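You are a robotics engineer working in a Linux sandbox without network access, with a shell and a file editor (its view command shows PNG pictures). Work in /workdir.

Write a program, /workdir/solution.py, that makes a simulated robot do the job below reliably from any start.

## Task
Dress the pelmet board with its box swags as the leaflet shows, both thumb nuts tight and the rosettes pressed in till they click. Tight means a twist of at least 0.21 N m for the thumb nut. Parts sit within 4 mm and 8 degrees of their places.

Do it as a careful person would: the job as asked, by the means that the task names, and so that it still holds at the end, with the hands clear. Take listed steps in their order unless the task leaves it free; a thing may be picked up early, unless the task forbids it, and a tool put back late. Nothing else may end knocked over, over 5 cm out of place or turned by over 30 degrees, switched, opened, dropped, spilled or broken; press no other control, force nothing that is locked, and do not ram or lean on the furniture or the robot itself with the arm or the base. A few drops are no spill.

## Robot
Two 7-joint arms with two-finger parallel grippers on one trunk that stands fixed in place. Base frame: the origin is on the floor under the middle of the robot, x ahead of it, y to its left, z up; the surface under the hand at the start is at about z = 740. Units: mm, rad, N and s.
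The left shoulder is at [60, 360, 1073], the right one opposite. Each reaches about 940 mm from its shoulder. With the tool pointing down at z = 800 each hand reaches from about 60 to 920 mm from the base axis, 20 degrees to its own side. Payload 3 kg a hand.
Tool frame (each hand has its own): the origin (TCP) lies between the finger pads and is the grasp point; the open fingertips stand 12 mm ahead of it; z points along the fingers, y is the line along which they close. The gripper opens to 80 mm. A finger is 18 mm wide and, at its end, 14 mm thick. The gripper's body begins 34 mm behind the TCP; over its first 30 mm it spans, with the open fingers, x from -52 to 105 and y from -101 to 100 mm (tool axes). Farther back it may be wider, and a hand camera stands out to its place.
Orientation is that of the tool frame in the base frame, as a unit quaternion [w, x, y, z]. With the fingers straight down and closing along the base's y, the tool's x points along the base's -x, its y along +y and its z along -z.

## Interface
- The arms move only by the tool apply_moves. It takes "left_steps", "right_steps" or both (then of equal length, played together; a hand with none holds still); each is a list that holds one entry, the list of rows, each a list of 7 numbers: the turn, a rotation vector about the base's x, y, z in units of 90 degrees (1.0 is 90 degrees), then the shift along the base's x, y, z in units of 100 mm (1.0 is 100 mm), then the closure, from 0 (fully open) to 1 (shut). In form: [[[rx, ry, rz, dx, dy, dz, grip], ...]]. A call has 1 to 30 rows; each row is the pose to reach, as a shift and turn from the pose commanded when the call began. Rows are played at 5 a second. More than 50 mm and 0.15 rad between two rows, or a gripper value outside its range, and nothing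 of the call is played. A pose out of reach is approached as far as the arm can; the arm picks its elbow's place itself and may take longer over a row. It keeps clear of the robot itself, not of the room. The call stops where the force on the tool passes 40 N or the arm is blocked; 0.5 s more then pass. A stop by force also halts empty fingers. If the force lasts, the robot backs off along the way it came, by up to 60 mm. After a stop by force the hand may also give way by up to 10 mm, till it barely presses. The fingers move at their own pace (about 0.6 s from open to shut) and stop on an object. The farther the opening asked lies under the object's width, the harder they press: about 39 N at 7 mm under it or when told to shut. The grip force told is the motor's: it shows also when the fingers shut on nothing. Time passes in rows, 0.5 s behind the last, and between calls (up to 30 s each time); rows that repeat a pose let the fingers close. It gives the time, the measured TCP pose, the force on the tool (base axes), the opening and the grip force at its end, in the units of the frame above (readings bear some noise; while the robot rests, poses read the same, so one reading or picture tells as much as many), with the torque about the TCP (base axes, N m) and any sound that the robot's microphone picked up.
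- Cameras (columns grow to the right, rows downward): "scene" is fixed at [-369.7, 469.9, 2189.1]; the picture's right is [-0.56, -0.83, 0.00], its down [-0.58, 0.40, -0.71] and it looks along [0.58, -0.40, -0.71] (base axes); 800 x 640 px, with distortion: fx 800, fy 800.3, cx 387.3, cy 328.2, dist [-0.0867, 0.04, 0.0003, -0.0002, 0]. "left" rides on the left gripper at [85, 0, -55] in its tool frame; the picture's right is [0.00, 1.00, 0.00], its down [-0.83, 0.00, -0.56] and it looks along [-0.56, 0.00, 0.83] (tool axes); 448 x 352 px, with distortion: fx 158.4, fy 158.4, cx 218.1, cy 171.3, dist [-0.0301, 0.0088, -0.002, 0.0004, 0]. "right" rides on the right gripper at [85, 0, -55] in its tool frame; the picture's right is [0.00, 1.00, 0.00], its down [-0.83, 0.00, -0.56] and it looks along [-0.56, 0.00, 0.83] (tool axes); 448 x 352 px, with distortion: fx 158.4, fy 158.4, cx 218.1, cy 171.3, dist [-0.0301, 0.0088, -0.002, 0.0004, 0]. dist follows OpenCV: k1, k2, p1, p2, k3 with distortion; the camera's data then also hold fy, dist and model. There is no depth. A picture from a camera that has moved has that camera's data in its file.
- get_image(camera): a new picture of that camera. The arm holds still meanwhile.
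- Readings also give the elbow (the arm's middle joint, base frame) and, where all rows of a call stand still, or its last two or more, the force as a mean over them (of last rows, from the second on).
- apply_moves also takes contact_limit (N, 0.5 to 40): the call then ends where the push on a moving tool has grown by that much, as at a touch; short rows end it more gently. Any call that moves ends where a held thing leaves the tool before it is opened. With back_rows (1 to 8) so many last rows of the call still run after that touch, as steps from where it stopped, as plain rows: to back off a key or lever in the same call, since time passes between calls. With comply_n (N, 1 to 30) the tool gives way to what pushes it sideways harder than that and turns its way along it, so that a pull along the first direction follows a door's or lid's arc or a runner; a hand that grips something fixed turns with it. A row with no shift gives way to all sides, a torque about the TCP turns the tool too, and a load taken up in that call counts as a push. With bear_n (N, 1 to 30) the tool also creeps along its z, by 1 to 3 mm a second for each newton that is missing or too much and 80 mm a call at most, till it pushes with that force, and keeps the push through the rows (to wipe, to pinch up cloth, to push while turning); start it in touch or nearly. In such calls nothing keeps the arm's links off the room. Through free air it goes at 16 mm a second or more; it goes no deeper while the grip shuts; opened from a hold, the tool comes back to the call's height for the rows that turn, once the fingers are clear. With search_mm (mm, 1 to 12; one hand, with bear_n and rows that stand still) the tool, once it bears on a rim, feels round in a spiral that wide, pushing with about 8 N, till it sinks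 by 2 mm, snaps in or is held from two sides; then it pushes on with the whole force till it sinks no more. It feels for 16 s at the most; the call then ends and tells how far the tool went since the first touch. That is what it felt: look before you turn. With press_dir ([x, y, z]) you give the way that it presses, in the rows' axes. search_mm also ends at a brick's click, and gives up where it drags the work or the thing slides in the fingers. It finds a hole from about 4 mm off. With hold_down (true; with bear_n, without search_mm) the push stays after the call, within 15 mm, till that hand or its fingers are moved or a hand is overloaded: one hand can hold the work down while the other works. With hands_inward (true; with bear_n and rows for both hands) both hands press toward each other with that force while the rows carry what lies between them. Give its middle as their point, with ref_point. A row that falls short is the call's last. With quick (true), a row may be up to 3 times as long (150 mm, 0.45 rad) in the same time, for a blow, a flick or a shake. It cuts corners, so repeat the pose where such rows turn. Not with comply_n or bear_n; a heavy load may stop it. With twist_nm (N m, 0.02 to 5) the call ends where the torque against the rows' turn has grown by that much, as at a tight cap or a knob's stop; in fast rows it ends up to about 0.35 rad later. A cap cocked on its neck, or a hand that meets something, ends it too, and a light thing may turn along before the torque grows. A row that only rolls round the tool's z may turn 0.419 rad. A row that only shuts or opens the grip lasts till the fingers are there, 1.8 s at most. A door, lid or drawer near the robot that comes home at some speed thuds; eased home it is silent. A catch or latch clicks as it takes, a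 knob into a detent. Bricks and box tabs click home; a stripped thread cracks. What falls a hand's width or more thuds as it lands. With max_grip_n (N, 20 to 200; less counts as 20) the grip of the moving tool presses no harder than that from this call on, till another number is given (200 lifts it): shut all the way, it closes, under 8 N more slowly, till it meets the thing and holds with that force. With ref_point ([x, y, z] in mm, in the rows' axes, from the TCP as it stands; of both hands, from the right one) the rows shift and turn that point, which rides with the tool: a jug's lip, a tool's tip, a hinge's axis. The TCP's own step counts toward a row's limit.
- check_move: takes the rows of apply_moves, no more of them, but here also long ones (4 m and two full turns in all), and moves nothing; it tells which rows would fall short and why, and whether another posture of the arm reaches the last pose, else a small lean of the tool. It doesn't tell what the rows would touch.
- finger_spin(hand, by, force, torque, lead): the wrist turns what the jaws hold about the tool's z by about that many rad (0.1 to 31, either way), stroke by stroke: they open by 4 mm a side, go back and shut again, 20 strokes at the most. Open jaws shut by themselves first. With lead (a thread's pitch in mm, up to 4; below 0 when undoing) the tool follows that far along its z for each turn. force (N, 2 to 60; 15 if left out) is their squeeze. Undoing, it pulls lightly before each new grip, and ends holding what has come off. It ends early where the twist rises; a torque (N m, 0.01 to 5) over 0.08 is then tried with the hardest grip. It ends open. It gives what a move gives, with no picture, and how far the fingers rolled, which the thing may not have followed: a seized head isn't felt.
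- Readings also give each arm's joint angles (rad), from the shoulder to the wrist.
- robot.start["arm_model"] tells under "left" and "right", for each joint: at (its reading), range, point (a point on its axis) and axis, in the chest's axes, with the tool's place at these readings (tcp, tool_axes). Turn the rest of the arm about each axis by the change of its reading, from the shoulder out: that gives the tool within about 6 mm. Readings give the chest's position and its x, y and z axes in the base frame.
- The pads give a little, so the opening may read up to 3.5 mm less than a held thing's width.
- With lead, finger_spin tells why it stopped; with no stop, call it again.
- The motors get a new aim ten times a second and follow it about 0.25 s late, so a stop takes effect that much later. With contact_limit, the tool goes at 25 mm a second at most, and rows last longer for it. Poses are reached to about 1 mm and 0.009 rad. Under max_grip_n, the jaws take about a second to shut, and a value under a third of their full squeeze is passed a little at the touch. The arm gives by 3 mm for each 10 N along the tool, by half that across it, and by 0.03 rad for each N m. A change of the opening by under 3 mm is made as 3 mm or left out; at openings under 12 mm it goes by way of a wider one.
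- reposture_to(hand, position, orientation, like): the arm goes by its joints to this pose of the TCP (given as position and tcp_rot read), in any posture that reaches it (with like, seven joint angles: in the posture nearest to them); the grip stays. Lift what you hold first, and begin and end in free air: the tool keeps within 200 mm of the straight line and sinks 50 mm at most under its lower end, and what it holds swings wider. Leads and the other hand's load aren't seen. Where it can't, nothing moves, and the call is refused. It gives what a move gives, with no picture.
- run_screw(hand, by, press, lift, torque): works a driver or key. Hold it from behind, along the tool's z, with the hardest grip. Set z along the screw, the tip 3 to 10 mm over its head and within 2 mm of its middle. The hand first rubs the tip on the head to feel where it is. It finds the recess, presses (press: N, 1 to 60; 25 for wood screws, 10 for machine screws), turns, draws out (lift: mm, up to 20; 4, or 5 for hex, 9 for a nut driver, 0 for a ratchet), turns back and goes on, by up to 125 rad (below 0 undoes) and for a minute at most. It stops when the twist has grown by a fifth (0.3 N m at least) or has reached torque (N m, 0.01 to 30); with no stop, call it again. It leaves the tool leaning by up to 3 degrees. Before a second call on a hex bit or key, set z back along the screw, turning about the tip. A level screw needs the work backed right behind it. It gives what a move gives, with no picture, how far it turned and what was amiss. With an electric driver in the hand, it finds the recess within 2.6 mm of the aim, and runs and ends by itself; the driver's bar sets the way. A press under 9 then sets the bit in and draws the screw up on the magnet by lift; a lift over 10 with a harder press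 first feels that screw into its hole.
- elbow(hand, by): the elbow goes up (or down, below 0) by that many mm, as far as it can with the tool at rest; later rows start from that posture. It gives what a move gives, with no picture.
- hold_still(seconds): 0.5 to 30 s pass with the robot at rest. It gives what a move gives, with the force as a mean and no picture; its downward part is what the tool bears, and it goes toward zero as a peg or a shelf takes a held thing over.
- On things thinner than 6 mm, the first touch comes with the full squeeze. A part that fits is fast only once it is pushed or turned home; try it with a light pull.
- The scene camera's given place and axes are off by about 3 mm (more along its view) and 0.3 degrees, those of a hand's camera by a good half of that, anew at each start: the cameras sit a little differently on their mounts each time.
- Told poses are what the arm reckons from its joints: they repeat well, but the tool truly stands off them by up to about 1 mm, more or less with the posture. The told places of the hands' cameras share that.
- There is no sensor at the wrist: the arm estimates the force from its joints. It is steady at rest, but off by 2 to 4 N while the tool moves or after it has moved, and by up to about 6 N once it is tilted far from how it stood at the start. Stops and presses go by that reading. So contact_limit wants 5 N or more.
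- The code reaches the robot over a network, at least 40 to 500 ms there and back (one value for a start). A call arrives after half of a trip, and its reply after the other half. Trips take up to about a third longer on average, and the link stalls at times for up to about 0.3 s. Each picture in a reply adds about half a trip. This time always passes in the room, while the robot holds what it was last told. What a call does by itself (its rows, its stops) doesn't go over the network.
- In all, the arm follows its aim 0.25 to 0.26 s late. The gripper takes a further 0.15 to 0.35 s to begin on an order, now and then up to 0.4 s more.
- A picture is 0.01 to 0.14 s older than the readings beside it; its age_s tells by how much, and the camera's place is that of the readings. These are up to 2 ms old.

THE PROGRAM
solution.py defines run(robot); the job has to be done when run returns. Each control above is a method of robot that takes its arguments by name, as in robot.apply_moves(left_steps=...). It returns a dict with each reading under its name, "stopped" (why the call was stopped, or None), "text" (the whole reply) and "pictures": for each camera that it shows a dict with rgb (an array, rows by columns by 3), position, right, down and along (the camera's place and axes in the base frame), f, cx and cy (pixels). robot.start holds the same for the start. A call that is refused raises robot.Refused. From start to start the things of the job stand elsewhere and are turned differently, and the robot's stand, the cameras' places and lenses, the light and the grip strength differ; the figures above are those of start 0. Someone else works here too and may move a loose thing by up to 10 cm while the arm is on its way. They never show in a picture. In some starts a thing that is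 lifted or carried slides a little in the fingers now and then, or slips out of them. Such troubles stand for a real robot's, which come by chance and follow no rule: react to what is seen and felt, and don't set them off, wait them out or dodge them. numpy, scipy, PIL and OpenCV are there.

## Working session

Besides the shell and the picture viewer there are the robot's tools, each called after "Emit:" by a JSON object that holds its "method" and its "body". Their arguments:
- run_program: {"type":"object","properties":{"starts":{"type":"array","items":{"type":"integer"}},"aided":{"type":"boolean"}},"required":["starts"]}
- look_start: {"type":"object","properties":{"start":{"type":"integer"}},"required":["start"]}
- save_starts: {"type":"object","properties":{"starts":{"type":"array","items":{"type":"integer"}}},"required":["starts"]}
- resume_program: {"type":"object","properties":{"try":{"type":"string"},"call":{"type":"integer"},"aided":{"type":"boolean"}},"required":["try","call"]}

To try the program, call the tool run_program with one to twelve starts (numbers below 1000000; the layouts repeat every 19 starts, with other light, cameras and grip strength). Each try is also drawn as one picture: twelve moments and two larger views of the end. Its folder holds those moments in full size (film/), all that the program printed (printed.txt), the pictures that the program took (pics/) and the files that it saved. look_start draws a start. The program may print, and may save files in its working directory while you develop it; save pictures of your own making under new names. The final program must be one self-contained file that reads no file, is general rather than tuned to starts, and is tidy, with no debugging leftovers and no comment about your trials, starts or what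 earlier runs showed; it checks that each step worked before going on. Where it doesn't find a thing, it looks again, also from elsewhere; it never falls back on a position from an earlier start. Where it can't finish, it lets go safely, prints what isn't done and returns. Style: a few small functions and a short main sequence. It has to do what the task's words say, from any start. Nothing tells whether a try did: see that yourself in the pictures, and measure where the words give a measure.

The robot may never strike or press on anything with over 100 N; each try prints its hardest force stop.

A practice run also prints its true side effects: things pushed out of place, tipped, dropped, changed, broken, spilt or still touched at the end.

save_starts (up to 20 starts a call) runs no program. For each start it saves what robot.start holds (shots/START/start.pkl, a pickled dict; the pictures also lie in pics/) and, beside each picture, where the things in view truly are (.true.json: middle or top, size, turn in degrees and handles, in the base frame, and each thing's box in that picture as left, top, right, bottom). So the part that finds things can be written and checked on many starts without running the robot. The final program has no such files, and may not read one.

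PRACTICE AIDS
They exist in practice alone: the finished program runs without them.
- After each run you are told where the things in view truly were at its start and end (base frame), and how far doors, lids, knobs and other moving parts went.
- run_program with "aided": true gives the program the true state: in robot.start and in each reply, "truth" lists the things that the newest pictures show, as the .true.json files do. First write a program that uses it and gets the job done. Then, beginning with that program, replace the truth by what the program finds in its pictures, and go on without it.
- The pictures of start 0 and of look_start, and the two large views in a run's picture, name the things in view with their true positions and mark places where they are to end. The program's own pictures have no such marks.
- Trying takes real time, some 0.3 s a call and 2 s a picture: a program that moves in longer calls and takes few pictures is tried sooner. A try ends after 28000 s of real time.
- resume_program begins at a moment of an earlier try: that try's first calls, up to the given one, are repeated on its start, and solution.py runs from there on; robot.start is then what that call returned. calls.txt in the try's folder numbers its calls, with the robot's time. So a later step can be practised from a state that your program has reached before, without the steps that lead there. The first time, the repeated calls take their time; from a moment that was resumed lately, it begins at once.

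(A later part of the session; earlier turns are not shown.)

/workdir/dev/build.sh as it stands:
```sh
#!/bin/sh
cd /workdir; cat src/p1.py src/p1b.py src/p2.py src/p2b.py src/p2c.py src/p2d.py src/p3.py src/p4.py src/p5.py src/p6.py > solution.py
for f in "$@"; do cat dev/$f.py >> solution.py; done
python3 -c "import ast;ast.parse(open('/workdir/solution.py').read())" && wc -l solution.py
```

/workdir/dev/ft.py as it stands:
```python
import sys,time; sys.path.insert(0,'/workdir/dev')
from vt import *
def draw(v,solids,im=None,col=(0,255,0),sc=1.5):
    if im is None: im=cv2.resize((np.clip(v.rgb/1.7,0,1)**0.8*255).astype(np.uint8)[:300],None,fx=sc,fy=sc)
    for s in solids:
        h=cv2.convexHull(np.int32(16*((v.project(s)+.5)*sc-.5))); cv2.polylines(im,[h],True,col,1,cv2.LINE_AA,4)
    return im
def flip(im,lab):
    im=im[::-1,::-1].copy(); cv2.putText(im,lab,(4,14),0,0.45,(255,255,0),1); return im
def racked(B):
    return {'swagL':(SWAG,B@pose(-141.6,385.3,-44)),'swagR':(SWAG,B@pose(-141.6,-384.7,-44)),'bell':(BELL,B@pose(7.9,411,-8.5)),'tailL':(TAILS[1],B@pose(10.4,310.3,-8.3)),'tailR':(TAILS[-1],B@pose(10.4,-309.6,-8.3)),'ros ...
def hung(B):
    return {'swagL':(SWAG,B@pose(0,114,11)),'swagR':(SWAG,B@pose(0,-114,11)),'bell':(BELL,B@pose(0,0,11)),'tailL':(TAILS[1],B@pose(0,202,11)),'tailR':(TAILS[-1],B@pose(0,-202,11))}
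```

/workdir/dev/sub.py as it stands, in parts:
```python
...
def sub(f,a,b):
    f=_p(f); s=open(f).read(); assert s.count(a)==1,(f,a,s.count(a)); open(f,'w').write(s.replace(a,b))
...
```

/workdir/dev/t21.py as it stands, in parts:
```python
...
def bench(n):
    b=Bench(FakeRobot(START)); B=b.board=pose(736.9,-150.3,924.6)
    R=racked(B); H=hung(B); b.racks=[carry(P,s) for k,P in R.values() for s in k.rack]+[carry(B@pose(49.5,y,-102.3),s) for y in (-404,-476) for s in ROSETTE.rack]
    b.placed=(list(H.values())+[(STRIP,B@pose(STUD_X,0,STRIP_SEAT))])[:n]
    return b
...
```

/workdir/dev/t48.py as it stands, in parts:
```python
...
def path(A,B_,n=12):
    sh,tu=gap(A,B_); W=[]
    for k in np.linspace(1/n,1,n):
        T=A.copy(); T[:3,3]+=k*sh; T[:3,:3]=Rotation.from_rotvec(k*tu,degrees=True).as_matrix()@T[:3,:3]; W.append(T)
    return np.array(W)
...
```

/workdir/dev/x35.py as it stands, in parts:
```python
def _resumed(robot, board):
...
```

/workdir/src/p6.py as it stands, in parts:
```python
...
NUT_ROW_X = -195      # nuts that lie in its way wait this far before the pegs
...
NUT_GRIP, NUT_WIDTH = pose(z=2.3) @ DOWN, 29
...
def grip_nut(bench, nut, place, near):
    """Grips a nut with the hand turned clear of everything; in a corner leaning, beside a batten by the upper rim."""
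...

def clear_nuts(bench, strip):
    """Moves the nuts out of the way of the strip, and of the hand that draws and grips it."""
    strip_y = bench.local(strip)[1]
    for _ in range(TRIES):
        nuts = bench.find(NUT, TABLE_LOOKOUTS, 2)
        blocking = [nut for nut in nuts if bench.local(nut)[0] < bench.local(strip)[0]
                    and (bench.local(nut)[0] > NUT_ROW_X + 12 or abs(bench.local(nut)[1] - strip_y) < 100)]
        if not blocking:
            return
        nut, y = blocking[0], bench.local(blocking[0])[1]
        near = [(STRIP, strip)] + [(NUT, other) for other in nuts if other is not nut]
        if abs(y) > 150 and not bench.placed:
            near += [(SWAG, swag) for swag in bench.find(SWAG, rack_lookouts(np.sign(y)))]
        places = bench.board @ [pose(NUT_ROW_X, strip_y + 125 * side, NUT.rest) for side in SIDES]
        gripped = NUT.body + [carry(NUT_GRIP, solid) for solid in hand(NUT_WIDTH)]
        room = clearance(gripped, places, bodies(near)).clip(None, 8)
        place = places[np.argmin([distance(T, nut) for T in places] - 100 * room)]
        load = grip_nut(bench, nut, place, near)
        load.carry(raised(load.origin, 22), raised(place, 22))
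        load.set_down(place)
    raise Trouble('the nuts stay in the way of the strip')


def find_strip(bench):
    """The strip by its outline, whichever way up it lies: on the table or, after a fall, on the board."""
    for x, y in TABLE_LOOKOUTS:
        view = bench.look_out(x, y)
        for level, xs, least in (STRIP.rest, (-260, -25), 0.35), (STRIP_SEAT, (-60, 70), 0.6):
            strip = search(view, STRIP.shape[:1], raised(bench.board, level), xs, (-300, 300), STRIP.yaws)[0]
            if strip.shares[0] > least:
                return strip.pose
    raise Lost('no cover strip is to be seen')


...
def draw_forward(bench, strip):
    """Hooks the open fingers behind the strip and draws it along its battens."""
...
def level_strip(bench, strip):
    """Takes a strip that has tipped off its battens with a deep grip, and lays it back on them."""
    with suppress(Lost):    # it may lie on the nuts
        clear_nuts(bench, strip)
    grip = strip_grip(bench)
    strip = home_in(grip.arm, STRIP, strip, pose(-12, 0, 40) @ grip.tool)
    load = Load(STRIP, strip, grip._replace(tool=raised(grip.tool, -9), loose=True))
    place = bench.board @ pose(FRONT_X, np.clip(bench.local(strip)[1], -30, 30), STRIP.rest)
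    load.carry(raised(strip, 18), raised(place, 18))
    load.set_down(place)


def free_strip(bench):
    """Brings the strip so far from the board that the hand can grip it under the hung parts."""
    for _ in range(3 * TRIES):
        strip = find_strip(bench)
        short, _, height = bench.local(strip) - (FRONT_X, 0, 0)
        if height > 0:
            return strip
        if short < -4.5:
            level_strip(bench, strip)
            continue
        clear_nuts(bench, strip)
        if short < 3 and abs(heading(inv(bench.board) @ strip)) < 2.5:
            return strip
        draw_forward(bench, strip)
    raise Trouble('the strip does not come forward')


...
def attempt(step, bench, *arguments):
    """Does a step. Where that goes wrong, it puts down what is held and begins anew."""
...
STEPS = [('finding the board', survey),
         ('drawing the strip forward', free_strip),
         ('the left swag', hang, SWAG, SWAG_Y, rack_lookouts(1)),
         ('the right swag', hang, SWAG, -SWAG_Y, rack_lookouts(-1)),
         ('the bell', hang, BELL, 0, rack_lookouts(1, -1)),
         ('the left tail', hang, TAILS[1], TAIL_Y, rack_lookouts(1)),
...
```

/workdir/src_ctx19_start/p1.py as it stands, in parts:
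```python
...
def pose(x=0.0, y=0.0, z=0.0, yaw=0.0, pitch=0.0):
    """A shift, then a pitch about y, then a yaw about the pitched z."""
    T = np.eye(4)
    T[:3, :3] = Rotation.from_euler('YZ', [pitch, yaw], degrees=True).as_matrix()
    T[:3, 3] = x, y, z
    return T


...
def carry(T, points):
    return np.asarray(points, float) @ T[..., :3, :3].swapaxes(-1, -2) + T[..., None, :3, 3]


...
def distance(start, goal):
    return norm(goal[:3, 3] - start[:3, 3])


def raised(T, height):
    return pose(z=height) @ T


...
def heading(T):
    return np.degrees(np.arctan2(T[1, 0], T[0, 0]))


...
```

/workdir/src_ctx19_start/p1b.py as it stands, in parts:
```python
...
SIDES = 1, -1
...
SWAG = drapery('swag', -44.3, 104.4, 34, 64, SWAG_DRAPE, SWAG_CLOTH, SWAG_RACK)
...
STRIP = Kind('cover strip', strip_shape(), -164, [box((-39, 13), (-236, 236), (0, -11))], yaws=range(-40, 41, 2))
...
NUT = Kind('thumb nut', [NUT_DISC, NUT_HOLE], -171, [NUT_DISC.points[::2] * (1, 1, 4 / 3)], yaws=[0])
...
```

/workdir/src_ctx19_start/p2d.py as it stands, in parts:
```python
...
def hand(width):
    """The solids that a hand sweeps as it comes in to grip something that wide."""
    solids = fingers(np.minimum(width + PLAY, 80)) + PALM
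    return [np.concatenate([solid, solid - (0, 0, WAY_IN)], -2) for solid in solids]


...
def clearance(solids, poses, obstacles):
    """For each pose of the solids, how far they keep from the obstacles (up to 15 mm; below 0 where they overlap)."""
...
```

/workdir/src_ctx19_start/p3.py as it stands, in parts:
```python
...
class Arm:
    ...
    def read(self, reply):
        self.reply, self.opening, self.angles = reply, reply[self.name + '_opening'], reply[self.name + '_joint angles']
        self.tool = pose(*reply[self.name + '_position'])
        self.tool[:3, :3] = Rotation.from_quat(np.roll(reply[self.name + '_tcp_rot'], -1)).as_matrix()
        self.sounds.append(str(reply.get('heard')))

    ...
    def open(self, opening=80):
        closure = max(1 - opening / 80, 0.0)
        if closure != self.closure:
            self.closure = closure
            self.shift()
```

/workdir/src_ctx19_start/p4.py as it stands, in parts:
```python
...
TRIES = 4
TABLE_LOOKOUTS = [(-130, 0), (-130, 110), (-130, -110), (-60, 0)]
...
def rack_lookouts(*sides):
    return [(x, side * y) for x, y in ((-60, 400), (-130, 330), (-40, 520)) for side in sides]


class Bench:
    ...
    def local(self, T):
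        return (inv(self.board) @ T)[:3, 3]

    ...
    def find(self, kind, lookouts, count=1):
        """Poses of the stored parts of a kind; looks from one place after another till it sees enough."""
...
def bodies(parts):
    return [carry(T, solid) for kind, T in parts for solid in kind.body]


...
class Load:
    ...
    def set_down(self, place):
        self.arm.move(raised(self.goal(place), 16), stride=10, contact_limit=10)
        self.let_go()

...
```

View /workdir/runs/093_start319/film.png

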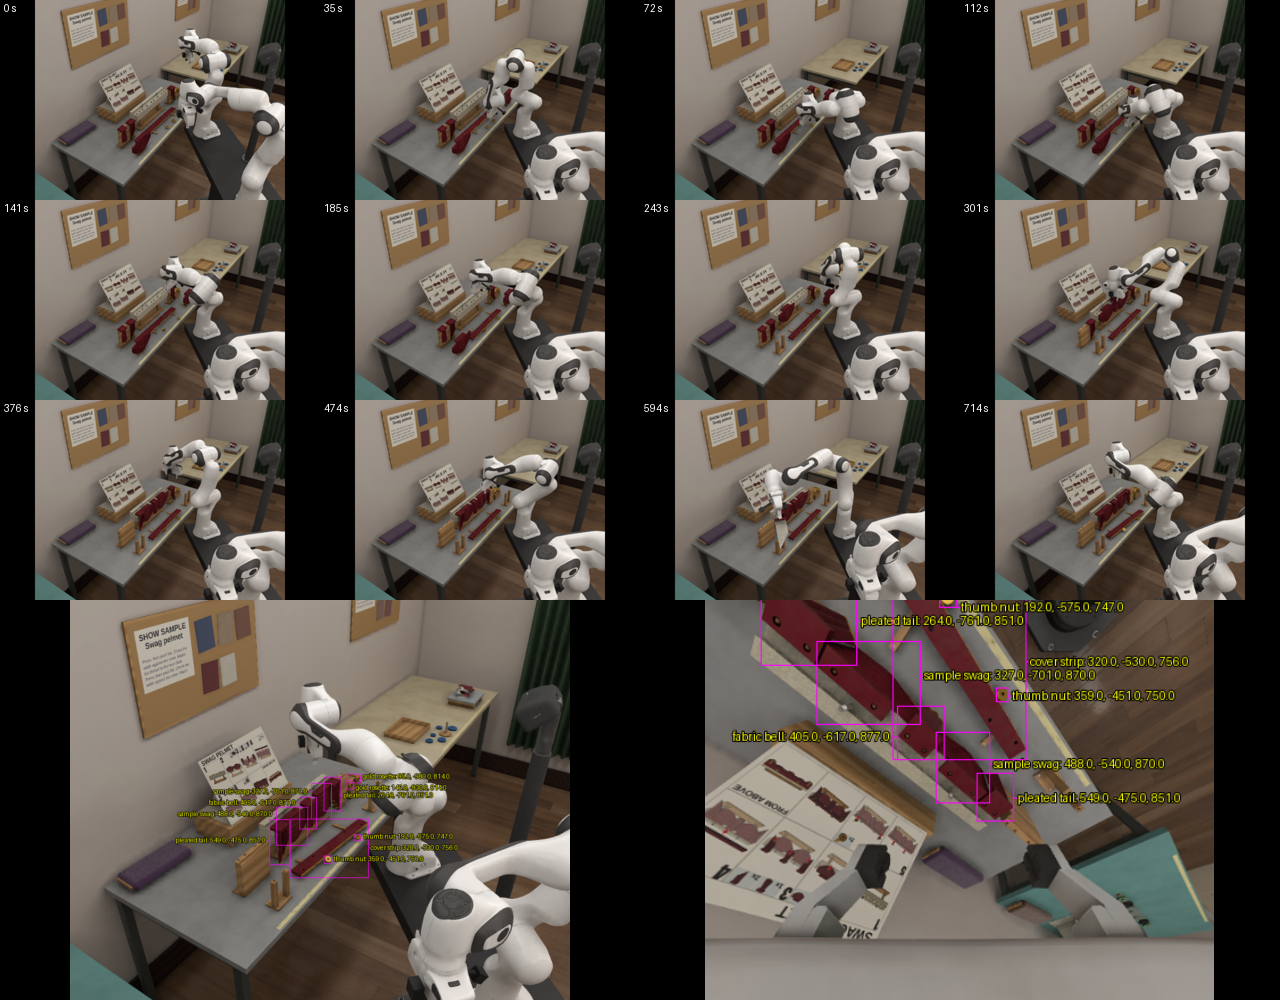

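```bash
cd /workdir; ls runs/093_start319/pics | tail -5; ls runs/093_start319/pics | wc -l; ls runs/093_start304/pics | wc -l; ls runs/093_start299/pics | wc -l; cat dev/pt.py
```

```text
430_right.png
433_right.json
433_right.png
436_right.json
436_right.png
170
346
380
import sys,time,os; sys.path.insert(0,'/workdir/dev')
from ft import *
exec(''.join(open(f'/workdir/src/{n}.py').read() for n in ('p3','p4','p5','p6')))
class FakeRobot:
    def __init__(s,start): s.start=start
def kind_of(name,body):
    for k in (SWAG,BELL,TAILS[1],TAILS[-1],STRIP,NUT,ROSETTE):
        if k.name==name and k.body[0].shape==body[0].shape and np.allclose(k.body[0],body[0],atol=8): return k
def plans_of(r):
    out=[]
    for name,body,part,goals,obstacles,board,start in pickle.load(open(rundir(r)+'/plans.pkl','rb')):
        b=Bench(FakeRobot(start)); b.board=board; arms={a.name:a for a in b.arms}
        out.append((b,kind_of(name,body),part,[Grip(arms[n],t,w) for n,t,w in goals],obstacles))
    return out
def wire(solids,board,cols,name='a',span=(-260,120,-250,250),sc=1.6):
    ims=[]
    x0,x1,y0,y1=span
    for proj,size in ((lambda p:np.c_[y1-p[:,1],x1-p[:,0]],(y1-y0,x1-x0)),(lambda p:np.c_[p[:,0]-x0,180-p[:,2]],(x1-x0,380))):
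        im=np.full((int(size[1]*sc),int(size[0]*sc),3),255,np.uint8)
        for ss,c in zip(solids,cols):
            for s in ss:
                h=cv2.convexHull(np.int32(16*sc*proj(carry(inv(board),s)))); cv2.polylines(im,[h],True,c,1,cv2.LINE_AA,4)
        ims.append(im)
    return ims
```

```bash
cd /workdir; ls runs/093_start319/pics/*.png | sed 's/.*\///' | tr '\n' ' '; python3 - <<'E'
from PIL import Image
import glob
fs=sorted(glob.glob('runs/093_start319/pics/*_right.png'))
ims=[Image.open(f) for f in fs[-3:]]
W=Image.new('RGB',(448*3,352))
for i,im in enumerate(ims): W.paste(im,(448*i,0))
W=W.resize((448*3*3//2,352*3//2),Image.LANCZOS); W.save('view/a.png')
E
```

```text
(no output)
```

View /workdir/view/a.png

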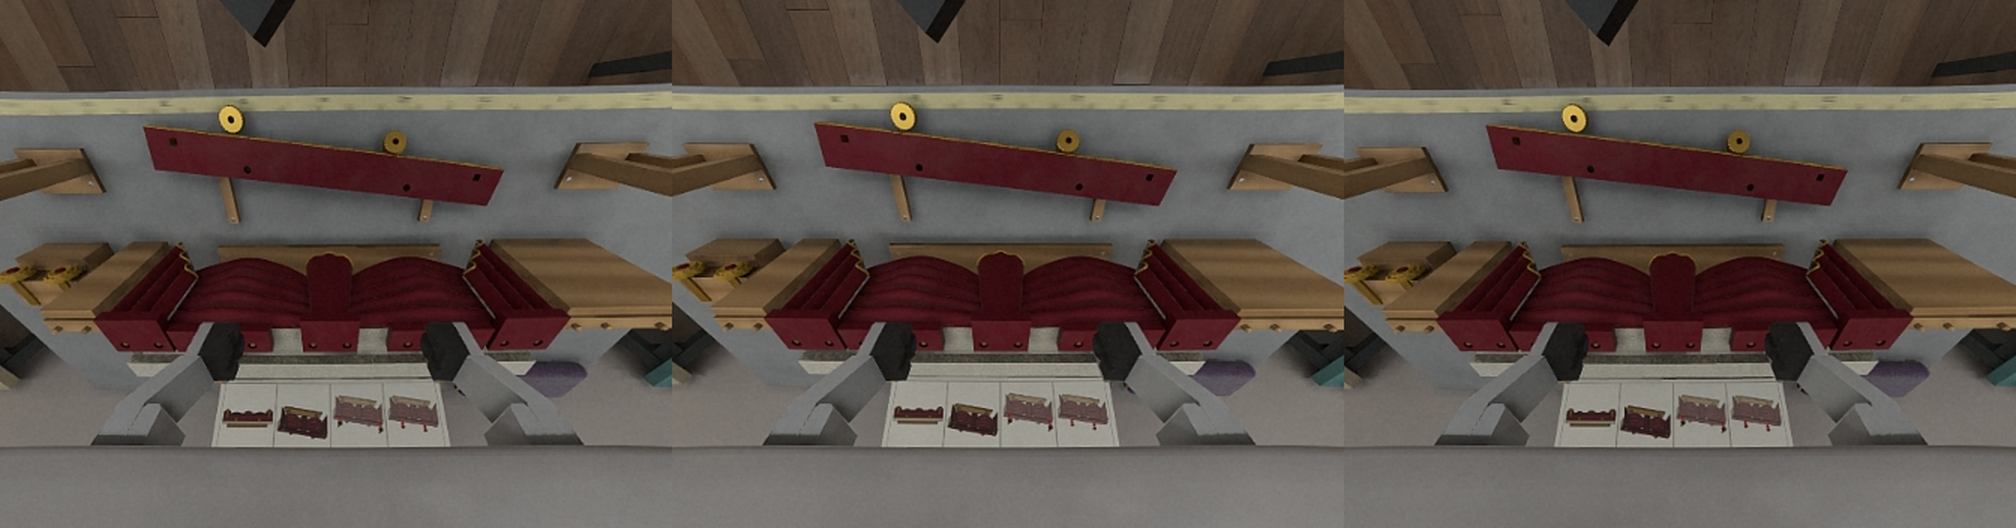

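```bash
cd /workdir
python3 - <<'E'
import sys; sys.path.insert(0,'dev')
from sub import sub
s=open('src/p6.py').read()
a=s.index('def clear_nuts'); b=s.index('def find_strip')
s=s[:a]+'''def move_nut_aside(bench, strip):
    """Moves a nut out of the way of the strip, and of the hand that draws and grips it. Returns whether one was."""
    strip_x, strip_y, _ = bench.local(strip)
    nuts = bench.find(NUT, TABLE_LOOKOUTS, 2)
    for nut in nuts:
        x, y, _ = bench.local(nut)
        if x < strip_x and (x > NUT_ROW_X + 12 or abs(y - strip_y) < 100):
            break
    else:
        return False
    near = [(STRIP, strip)] + [(NUT, other) for other in nuts if other is not nut]
    if abs(y) > 150 and not bench.placed:
        near += [(SWAG, swag) for swag in bench.find(SWAG, rack_lookouts(np.sign(y)))]
    places = bench.board @ [pose(NUT_ROW_X, strip_y + 125 * side, NUT.rest) for side in SIDES]
    gripped = NUT.body + [carry(NUT_GRIP, solid) for solid in hand(NUT_WIDTH)]
    room = clearance(gripped, places, bodies(near)).clip(None, 8)
    place = places[np.argmin([distance(T, nut) for T in places] - 100 * room)]
    load = grip_nut(bench, nut, place, near)
    load.carry(raised(load.origin, 22), raised(place, 22))
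    load.set_down(place)
    return True


def clear_nuts(bench, strip):
    """Moves the nuts aside as far as they can be had: a fallen strip may lie on them or against them."""
    for _ in range(2 * TRIES):
        with suppress(Lost):
            if not move_nut_aside(bench, strip):
                return


'''+s[b:]
open('src/p6.py','w').write(s)
sub('src/p6.py','''    with suppress(Lost):    # it may lie on the nuts
        clear_nuts(bench, strip)
''','')
sub('src/p6.py','''        if short < -4.5:
            level_strip(bench, strip)
            continue
        clear_nuts(bench, strip)
        if short < 3 and abs(heading(inv(bench.board) @ strip)) < 2.5:
            return strip
        draw_forward(bench, strip)
''','''        clear_nuts(bench, strip)
        if short < -4.5:
            level_strip(bench, strip)
        elif short > 3 or abs(heading(inv(bench.board) @ strip)) > 2.5:
            draw_forward(bench, strip)
        else:
            return strip
''')
E
sed -n '380,397p' runs/093_start319/calls.txt; for r in 070 073 080 081 082; do for d in runs/${r}_start*; do [ -f $d/log.txt ] && awk -v d=$d '/^== /{step=$2" "$3" "$4} /left the tool/ && /^  c/{print d, step, $0}' $d/log.txt | cut -c1-150; done; done
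```

```text
380 699.3 s get_image
381 701.2 s apply_moves
382 702.3 s apply_moves
383 702.4 s get_image
384 703.9 s apply_moves
385 704.9 s apply_moves
386 705.1 s get_image
387 707.0 s apply_moves
388 708.0 s apply_moves
389 708.2 s get_image
390 709.7 s apply_moves
391 710.8 s apply_moves
392 710.9 s get_image
393 714.0 s apply_moves
runs/070_start229 hang ['tail', 202]   c147 t276 l move/apply_ [-56.01 200.39  41.65   0.13   0.   -90.36] F [0.3, -0.5, 1.4] o 39.4  row 5 (left hand
runs/070_start230 set_nut [1] call   c281 t768 r move/apply_ [-149.98  -59.02 -146.87   -0.47   -0.      0.06] F [-0.6, -0.3, -0.1] o 9.1  row 4 (righ
runs/070_start231 free_strip [] call   c19 t40 r move/apply_ [-195.76  149.07 -145.99   -0.11   -0.     -0.09] F [-0.4, -0.1, -1.8] o 0.0  row 6 (righ
runs/070_start231 hang ['tail', -202]   c188 t353 r move/apply_ [ -55.22 -309.83   22.16   -0.12   -0.13   90.17] F [0.0, -1.2, 1.1] o 39.2  row 3 (ri
runs/070_start233 lay_strip [] call   c210 t387 r move/apply_ [-138.02  -65.9  -138.76    0.15   -0.03   89.76] F [0.9, 1.0, -1.7] o 0.0  row 6 (right
runs/070_start234 free_strip [] call   c19 t45 r move/apply_ [-195.49 -124.1  -146.82   -0.26    0.11   -0.05] F [0.2, -1.3, -1.3] o 0.0  row 3 (right
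runs/070_start234 hang ['bell', 0]   c123 t273 l move/apply_ [-79.71 268.96  23.26 -38.88  -0.01 175.7 ] F [-0.9, 0.7, 1.3] o 0.0  row 5 (left hand): 
runs/070_start234 set_nut [1] call   c407 t1188 r move/apply_ [-150.19  -60.06 -146.56   -0.15    0.34    0.06] F [1.5, -1.3, -0.1] o 0.0  row 4 (righ
runs/070_start234 set_rosette [1] call   c461 t1549 r move/apply_ [-120.91  140.46   77.83    0.09   -6.07   -0.16] F [-0.6, -1.8, -1.2] o 0.0 thud ro
runs/070_start234 set_rosette [1] call   c495 t1632 r move/apply_ [-121.5    39.96   77.49   -0.14   -5.85   -0.16] F [-0.1, -2.6, -1.2] o 0.0 thud ro
runs/070_start235 hang ['tail', 202]   c179 t335 l move/apply_ [ -5.01 310.39  13.17  -0.14  -0.27 -90.14] F [1.5, 1.1, 0.5] o 20.2  row 4 (left hand)
runs/070_start243 hang ['swag', -114]   c96 t182 r move/apply_ [-145.76 -409.62  -22.09   -0.18   -0.22   89.67] F [0.1, -0.6, -0.8] o 16.0  row 4 (ri
runs/070_start243 hang ['tail', -202]   c184 t331 r move/apply_ [  -3.26 -309.23   16.63   -0.18   -0.22   89.67] F [-1.1, -2.0, -1.7] o 29.6  row 5 (
runs/070_start243 set_nut [1] call   c299 t710 r move/apply_ [-145.02   60.69 -101.72   -0.4     0.08    0.08] F [-1.1, -0.7, -1.0] o 0.0  row 2 (righ
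runs/070_start243 set_nut [1] call   c312 t736 r move/apply_ [-143.68   64.87 -146.42    0.33    0.13   -0.07] F [-0.1, -0.2, -0.6] o 0.0  row 6 (righ
runs/073_start236 hang ['bell', 0]   c114 t223 l move/apply_ [ -80.07  296.8    23.53   39.41   -0.15 -175.62] F [-0.2, -1.7, -1.2] o 0.0  row 4 (left
runs/073_start237 set_nut [-1] call   c238 t454 r move/apply_ [-150.37  -60.49  -40.51    0.11   -0.11    0.33] F [1.0, -1.8, -0.9] o 0.0  row 4 (righ
runs/073_start245 set_nut [1] call   c281 t698 r move/apply_ [-149.07   59.23 -146.93    0.09    0.11   -0.23] F [1.5, 0.7, 1.0] o 0.0  row 4 (right h
runs/073_start245 set_nut [1] call   c296 t728 r move/apply_ [-149.48   60.72   75.87   -0.02    0.34    0.23] F [-0.5, 0.0, 0.1] o 0.0 thud row 8 (ri
runs/073_start246 hang ['swag', 114]   c73 t144 l move/apply_ [-147.71  408.47  -17.45   -0.13    0.13  -90.2 ] F [-0.1, -0.5, -0.5] o 22.9  row 6 (le
runs/073_start246 hang ['bell', 0]   c146 t273 l move/apply_ [-79.78 259.12  22.86 -38.64   0.14 175.58] F [-1.3, 0.3, 0.7] o 0.0  row 5 (left hand): 
runs/073_start246 hang ['bell', 0]   c246 t526 l move/apply_ [ -52.01    0.08   43.17   38.66   -0.32 -175.67] F [-0.2, -1.0, 0.5] o 35.6 thud row 8 (
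runs/073_start246 set_nut [-1] call   c461 t977 r move/apply_ [-150.58  -60.14  -65.03    0.23    0.11   -0.1 ] F [-0.4, -0.9, -1.2] o 0.0  row 3 (rig
runs/073_start246 set_nut [-1] call   c475 t1006 r move/apply_ [-150.14   59.46 -147.34    0.46    0.23    0.24] F [-1.2, 1.3, -0.2] o 0.0  row 4 (rig
runs/073_start262 hang ['swag', 114]   c74 t166 r move/apply_ [-152.86  256.54  -14.5     0.18   -0.38   90.41] F [-0.3, 2.6, -1.3] o 0.0  row 4 (righ
runs/073_start262 hang ['bell', 0]   c163 t405 r move/apply_ [-82.9  409.7   22.69  -0.65  -0.72  89.94] F [-0.4, 1.6, -0.1] o 37.2  row 4 (right hand
runs/080_start253 lay_strip [] call   c222 t458 r move/apply_ [-145.79  -60.4     6.78    0.1     0.02   90.13] F [0.7, 0.0, -0.5] o 0.0  row 5 (right
runs/080_start253 lay_strip [] call   c282 t571 r move/apply_ [-149.69  -60.13  -37.52   -1.18    2.59   92.79] F [0.8, 0.3, -0.1] o 16.8  row 5 (righ
runs/080_start258 hang ['swag', -114]   c95 t194 r move/apply_ [-143.72 -407.97  -19.77   -0.02   -0.11   89.88] F [-0.4, 1.0, 0.9] o 23.8  row 5 (rig
runs/080_start258 hang ['bell', 0]   c136 t275 l move/apply_ [ -79.97  235.28   25.53   38.76    0.8  -175.16] F [-1.8, 1.0, -0.3] o 4.3 thud row 6 (l
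runs/080_start258 set_nut [-1] call   c413 t956 r move/apply_ [-93.29   6.01  74.54  -0.26   0.23   0.26] F [-0.8, 0.4, 1.6] o 0.0 thud row 3 (right h
runs/080_start258 set_nut [1] call   c468 t1223 r move/apply_ [-149.84   60.28  146.91    0.2     0.11    0.03] F [-0.6, 0.0, -0.2] o 0.0 thud row 9 (
runs/080_start258 set_nut [1] call   c509 t1324 l move/apply_ [-129.57   80.29 -118.5     0.09   -0.11   -0.09] F [-0.6, -0.3, 0.8] o 0.0  row 14 (lef
runs/080_start258 set_nut [1] call   c526 t1364 r move/apply_ [-36.85  92.38  75.    -0.03  -0.     0.26] F [-1.8, 0.6, 0.9] o 0.0 thud row 4 (right h
runs/081_start261 set_nut [-1] call   c305 t580 r move/apply_ [-150.64  -61.17   38.15    0.18   -0.11   -0.12] F [1.9, 0.9, 0.5] o 0.8 thud row 6 (ri
runs/081_start269 hang ['swag', -114]   c103 t209 r move/apply_ [-143.36 -408.37  -17.     -0.17   -0.09   90.24] F [2.0, -1.6, -2.2] o 0.0  row 6 (ri
runs/081_start271 set_nut [1] call   c281 t697 r move/apply_ [-150.19  -59.96  -33.64    0.02   -0.23    0.04] F [1.7, 0.6, 0.4] o 0.0  row 4 (right h
runs/082_start275 hang ['tail', -202]   c184 t333 r move/apply_ [ -55.07 -201.94   41.85   -0.61    0.1    90.1 ] F [-2.3, 1.0, -0.5] o 39.4  row 5 (r
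runs/082_start275 set_nut [-1] call   c337 t654 r move/apply_ [-150.41   59.88 -146.28    0.38   -0.46    0.06] F [-0.8, 1.3, -0.7] o 17.4  row 4 (rig
runs/082_start275 set_nut [-1] call   c350 t682 r move/apply_ [-150.63  -59.82 -146.36    0.04    0.23   -0.06] F [-2.1, 0.3, -0.3] o 0.0  row 4 (righ
runs/082_start276 set_nut [-1] call   c224 t464 r move/apply_ [-150.88  -60.48   30.58    0.14   -0.11    0.23] F [0.0, 0.2, 1.7] o 0.0 thud row 6 (ri
runs/082_start276 set_nut [-1] call   c238 t495 r move/apply_ [-150.78   60.02   29.63    0.14   -0.23    0.12] F [0.1, 0.3, 0.1] o 0.0 thud row 6 (ri
runs/082_start278 set_rosette [1] call   c286 t954 r move/apply_ [ -59.97 -366.83   75.7     0.28   -5.84    0.36] F [-0.8, -0.3, -0.7] o 0.0 thud row
runs/082_start278 set_rosette [-1] call   c763 t2297 r move/apply_ [ -55.16 -527.31   77.79  -25.86   -7.46  138.62] F [-0.7, -0.2, 0.0] o 0.0 thud ro
runs/082_start279 hang ['bell', 0]   c118 t253 l move/apply_ [ -80.76  287.05   23.58   38.89    0.08 -175.72] F [-1.4, 2.2, 0.8] o 0.0  row 4 (left h
runs/082_start279 set_rosette [1] call   c454 t1395 r move/apply_ [-117.7    56.99   77.62   -0.22   -5.96   -0.31] F [-0.2, 0.6, 0.9] o 0.0 thud row 
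runs/082_start283 hang ['swag', -114]   c122 t243 r move/apply_ [-144.78 -406.96  -19.76    0.01    0.12   90.26] F [-1.0, -0.2, 0.3] o 0.0  row 5 (ri
runs/082_start283 set_nut [1] call   c308 t726 r move/apply_ [-53.26  31.98  75.45  -0.1   -0.11  -0.01] F [-0.4, -1.3, 0.5] o 0.0 thud row 5 (right h
runs/082_start283 set_nut [1] call   c350 t816 l move/apply_ [-130.04   80.13  116.96   -0.1     0.11    0.1 ] F [-1.2, 3.9, 0.6] o 0.0 thud row 11 (l
runs/082_start285 set_nut [-1] call   c237 t418 r move/apply_ [-149.48   60.     -9.32   -0.21   -0.12    0.02] F [-0.3, 2.0, -1.0] o 0.0 thud row 5 (
```

```bash
cd /workdir; cat > dev/x37.py <<'E'


def run(robot):
    bench = _resumed(robot, pose(yaw=-45) @ pose(737, -150, 924.6))
    for _, step, *a in STEPS[7:9] + STEPS[10:11]:
        attempt(step, bench, *a)
E
dev/build.sh log x35 x37
```

```text
1768 solution.py
```

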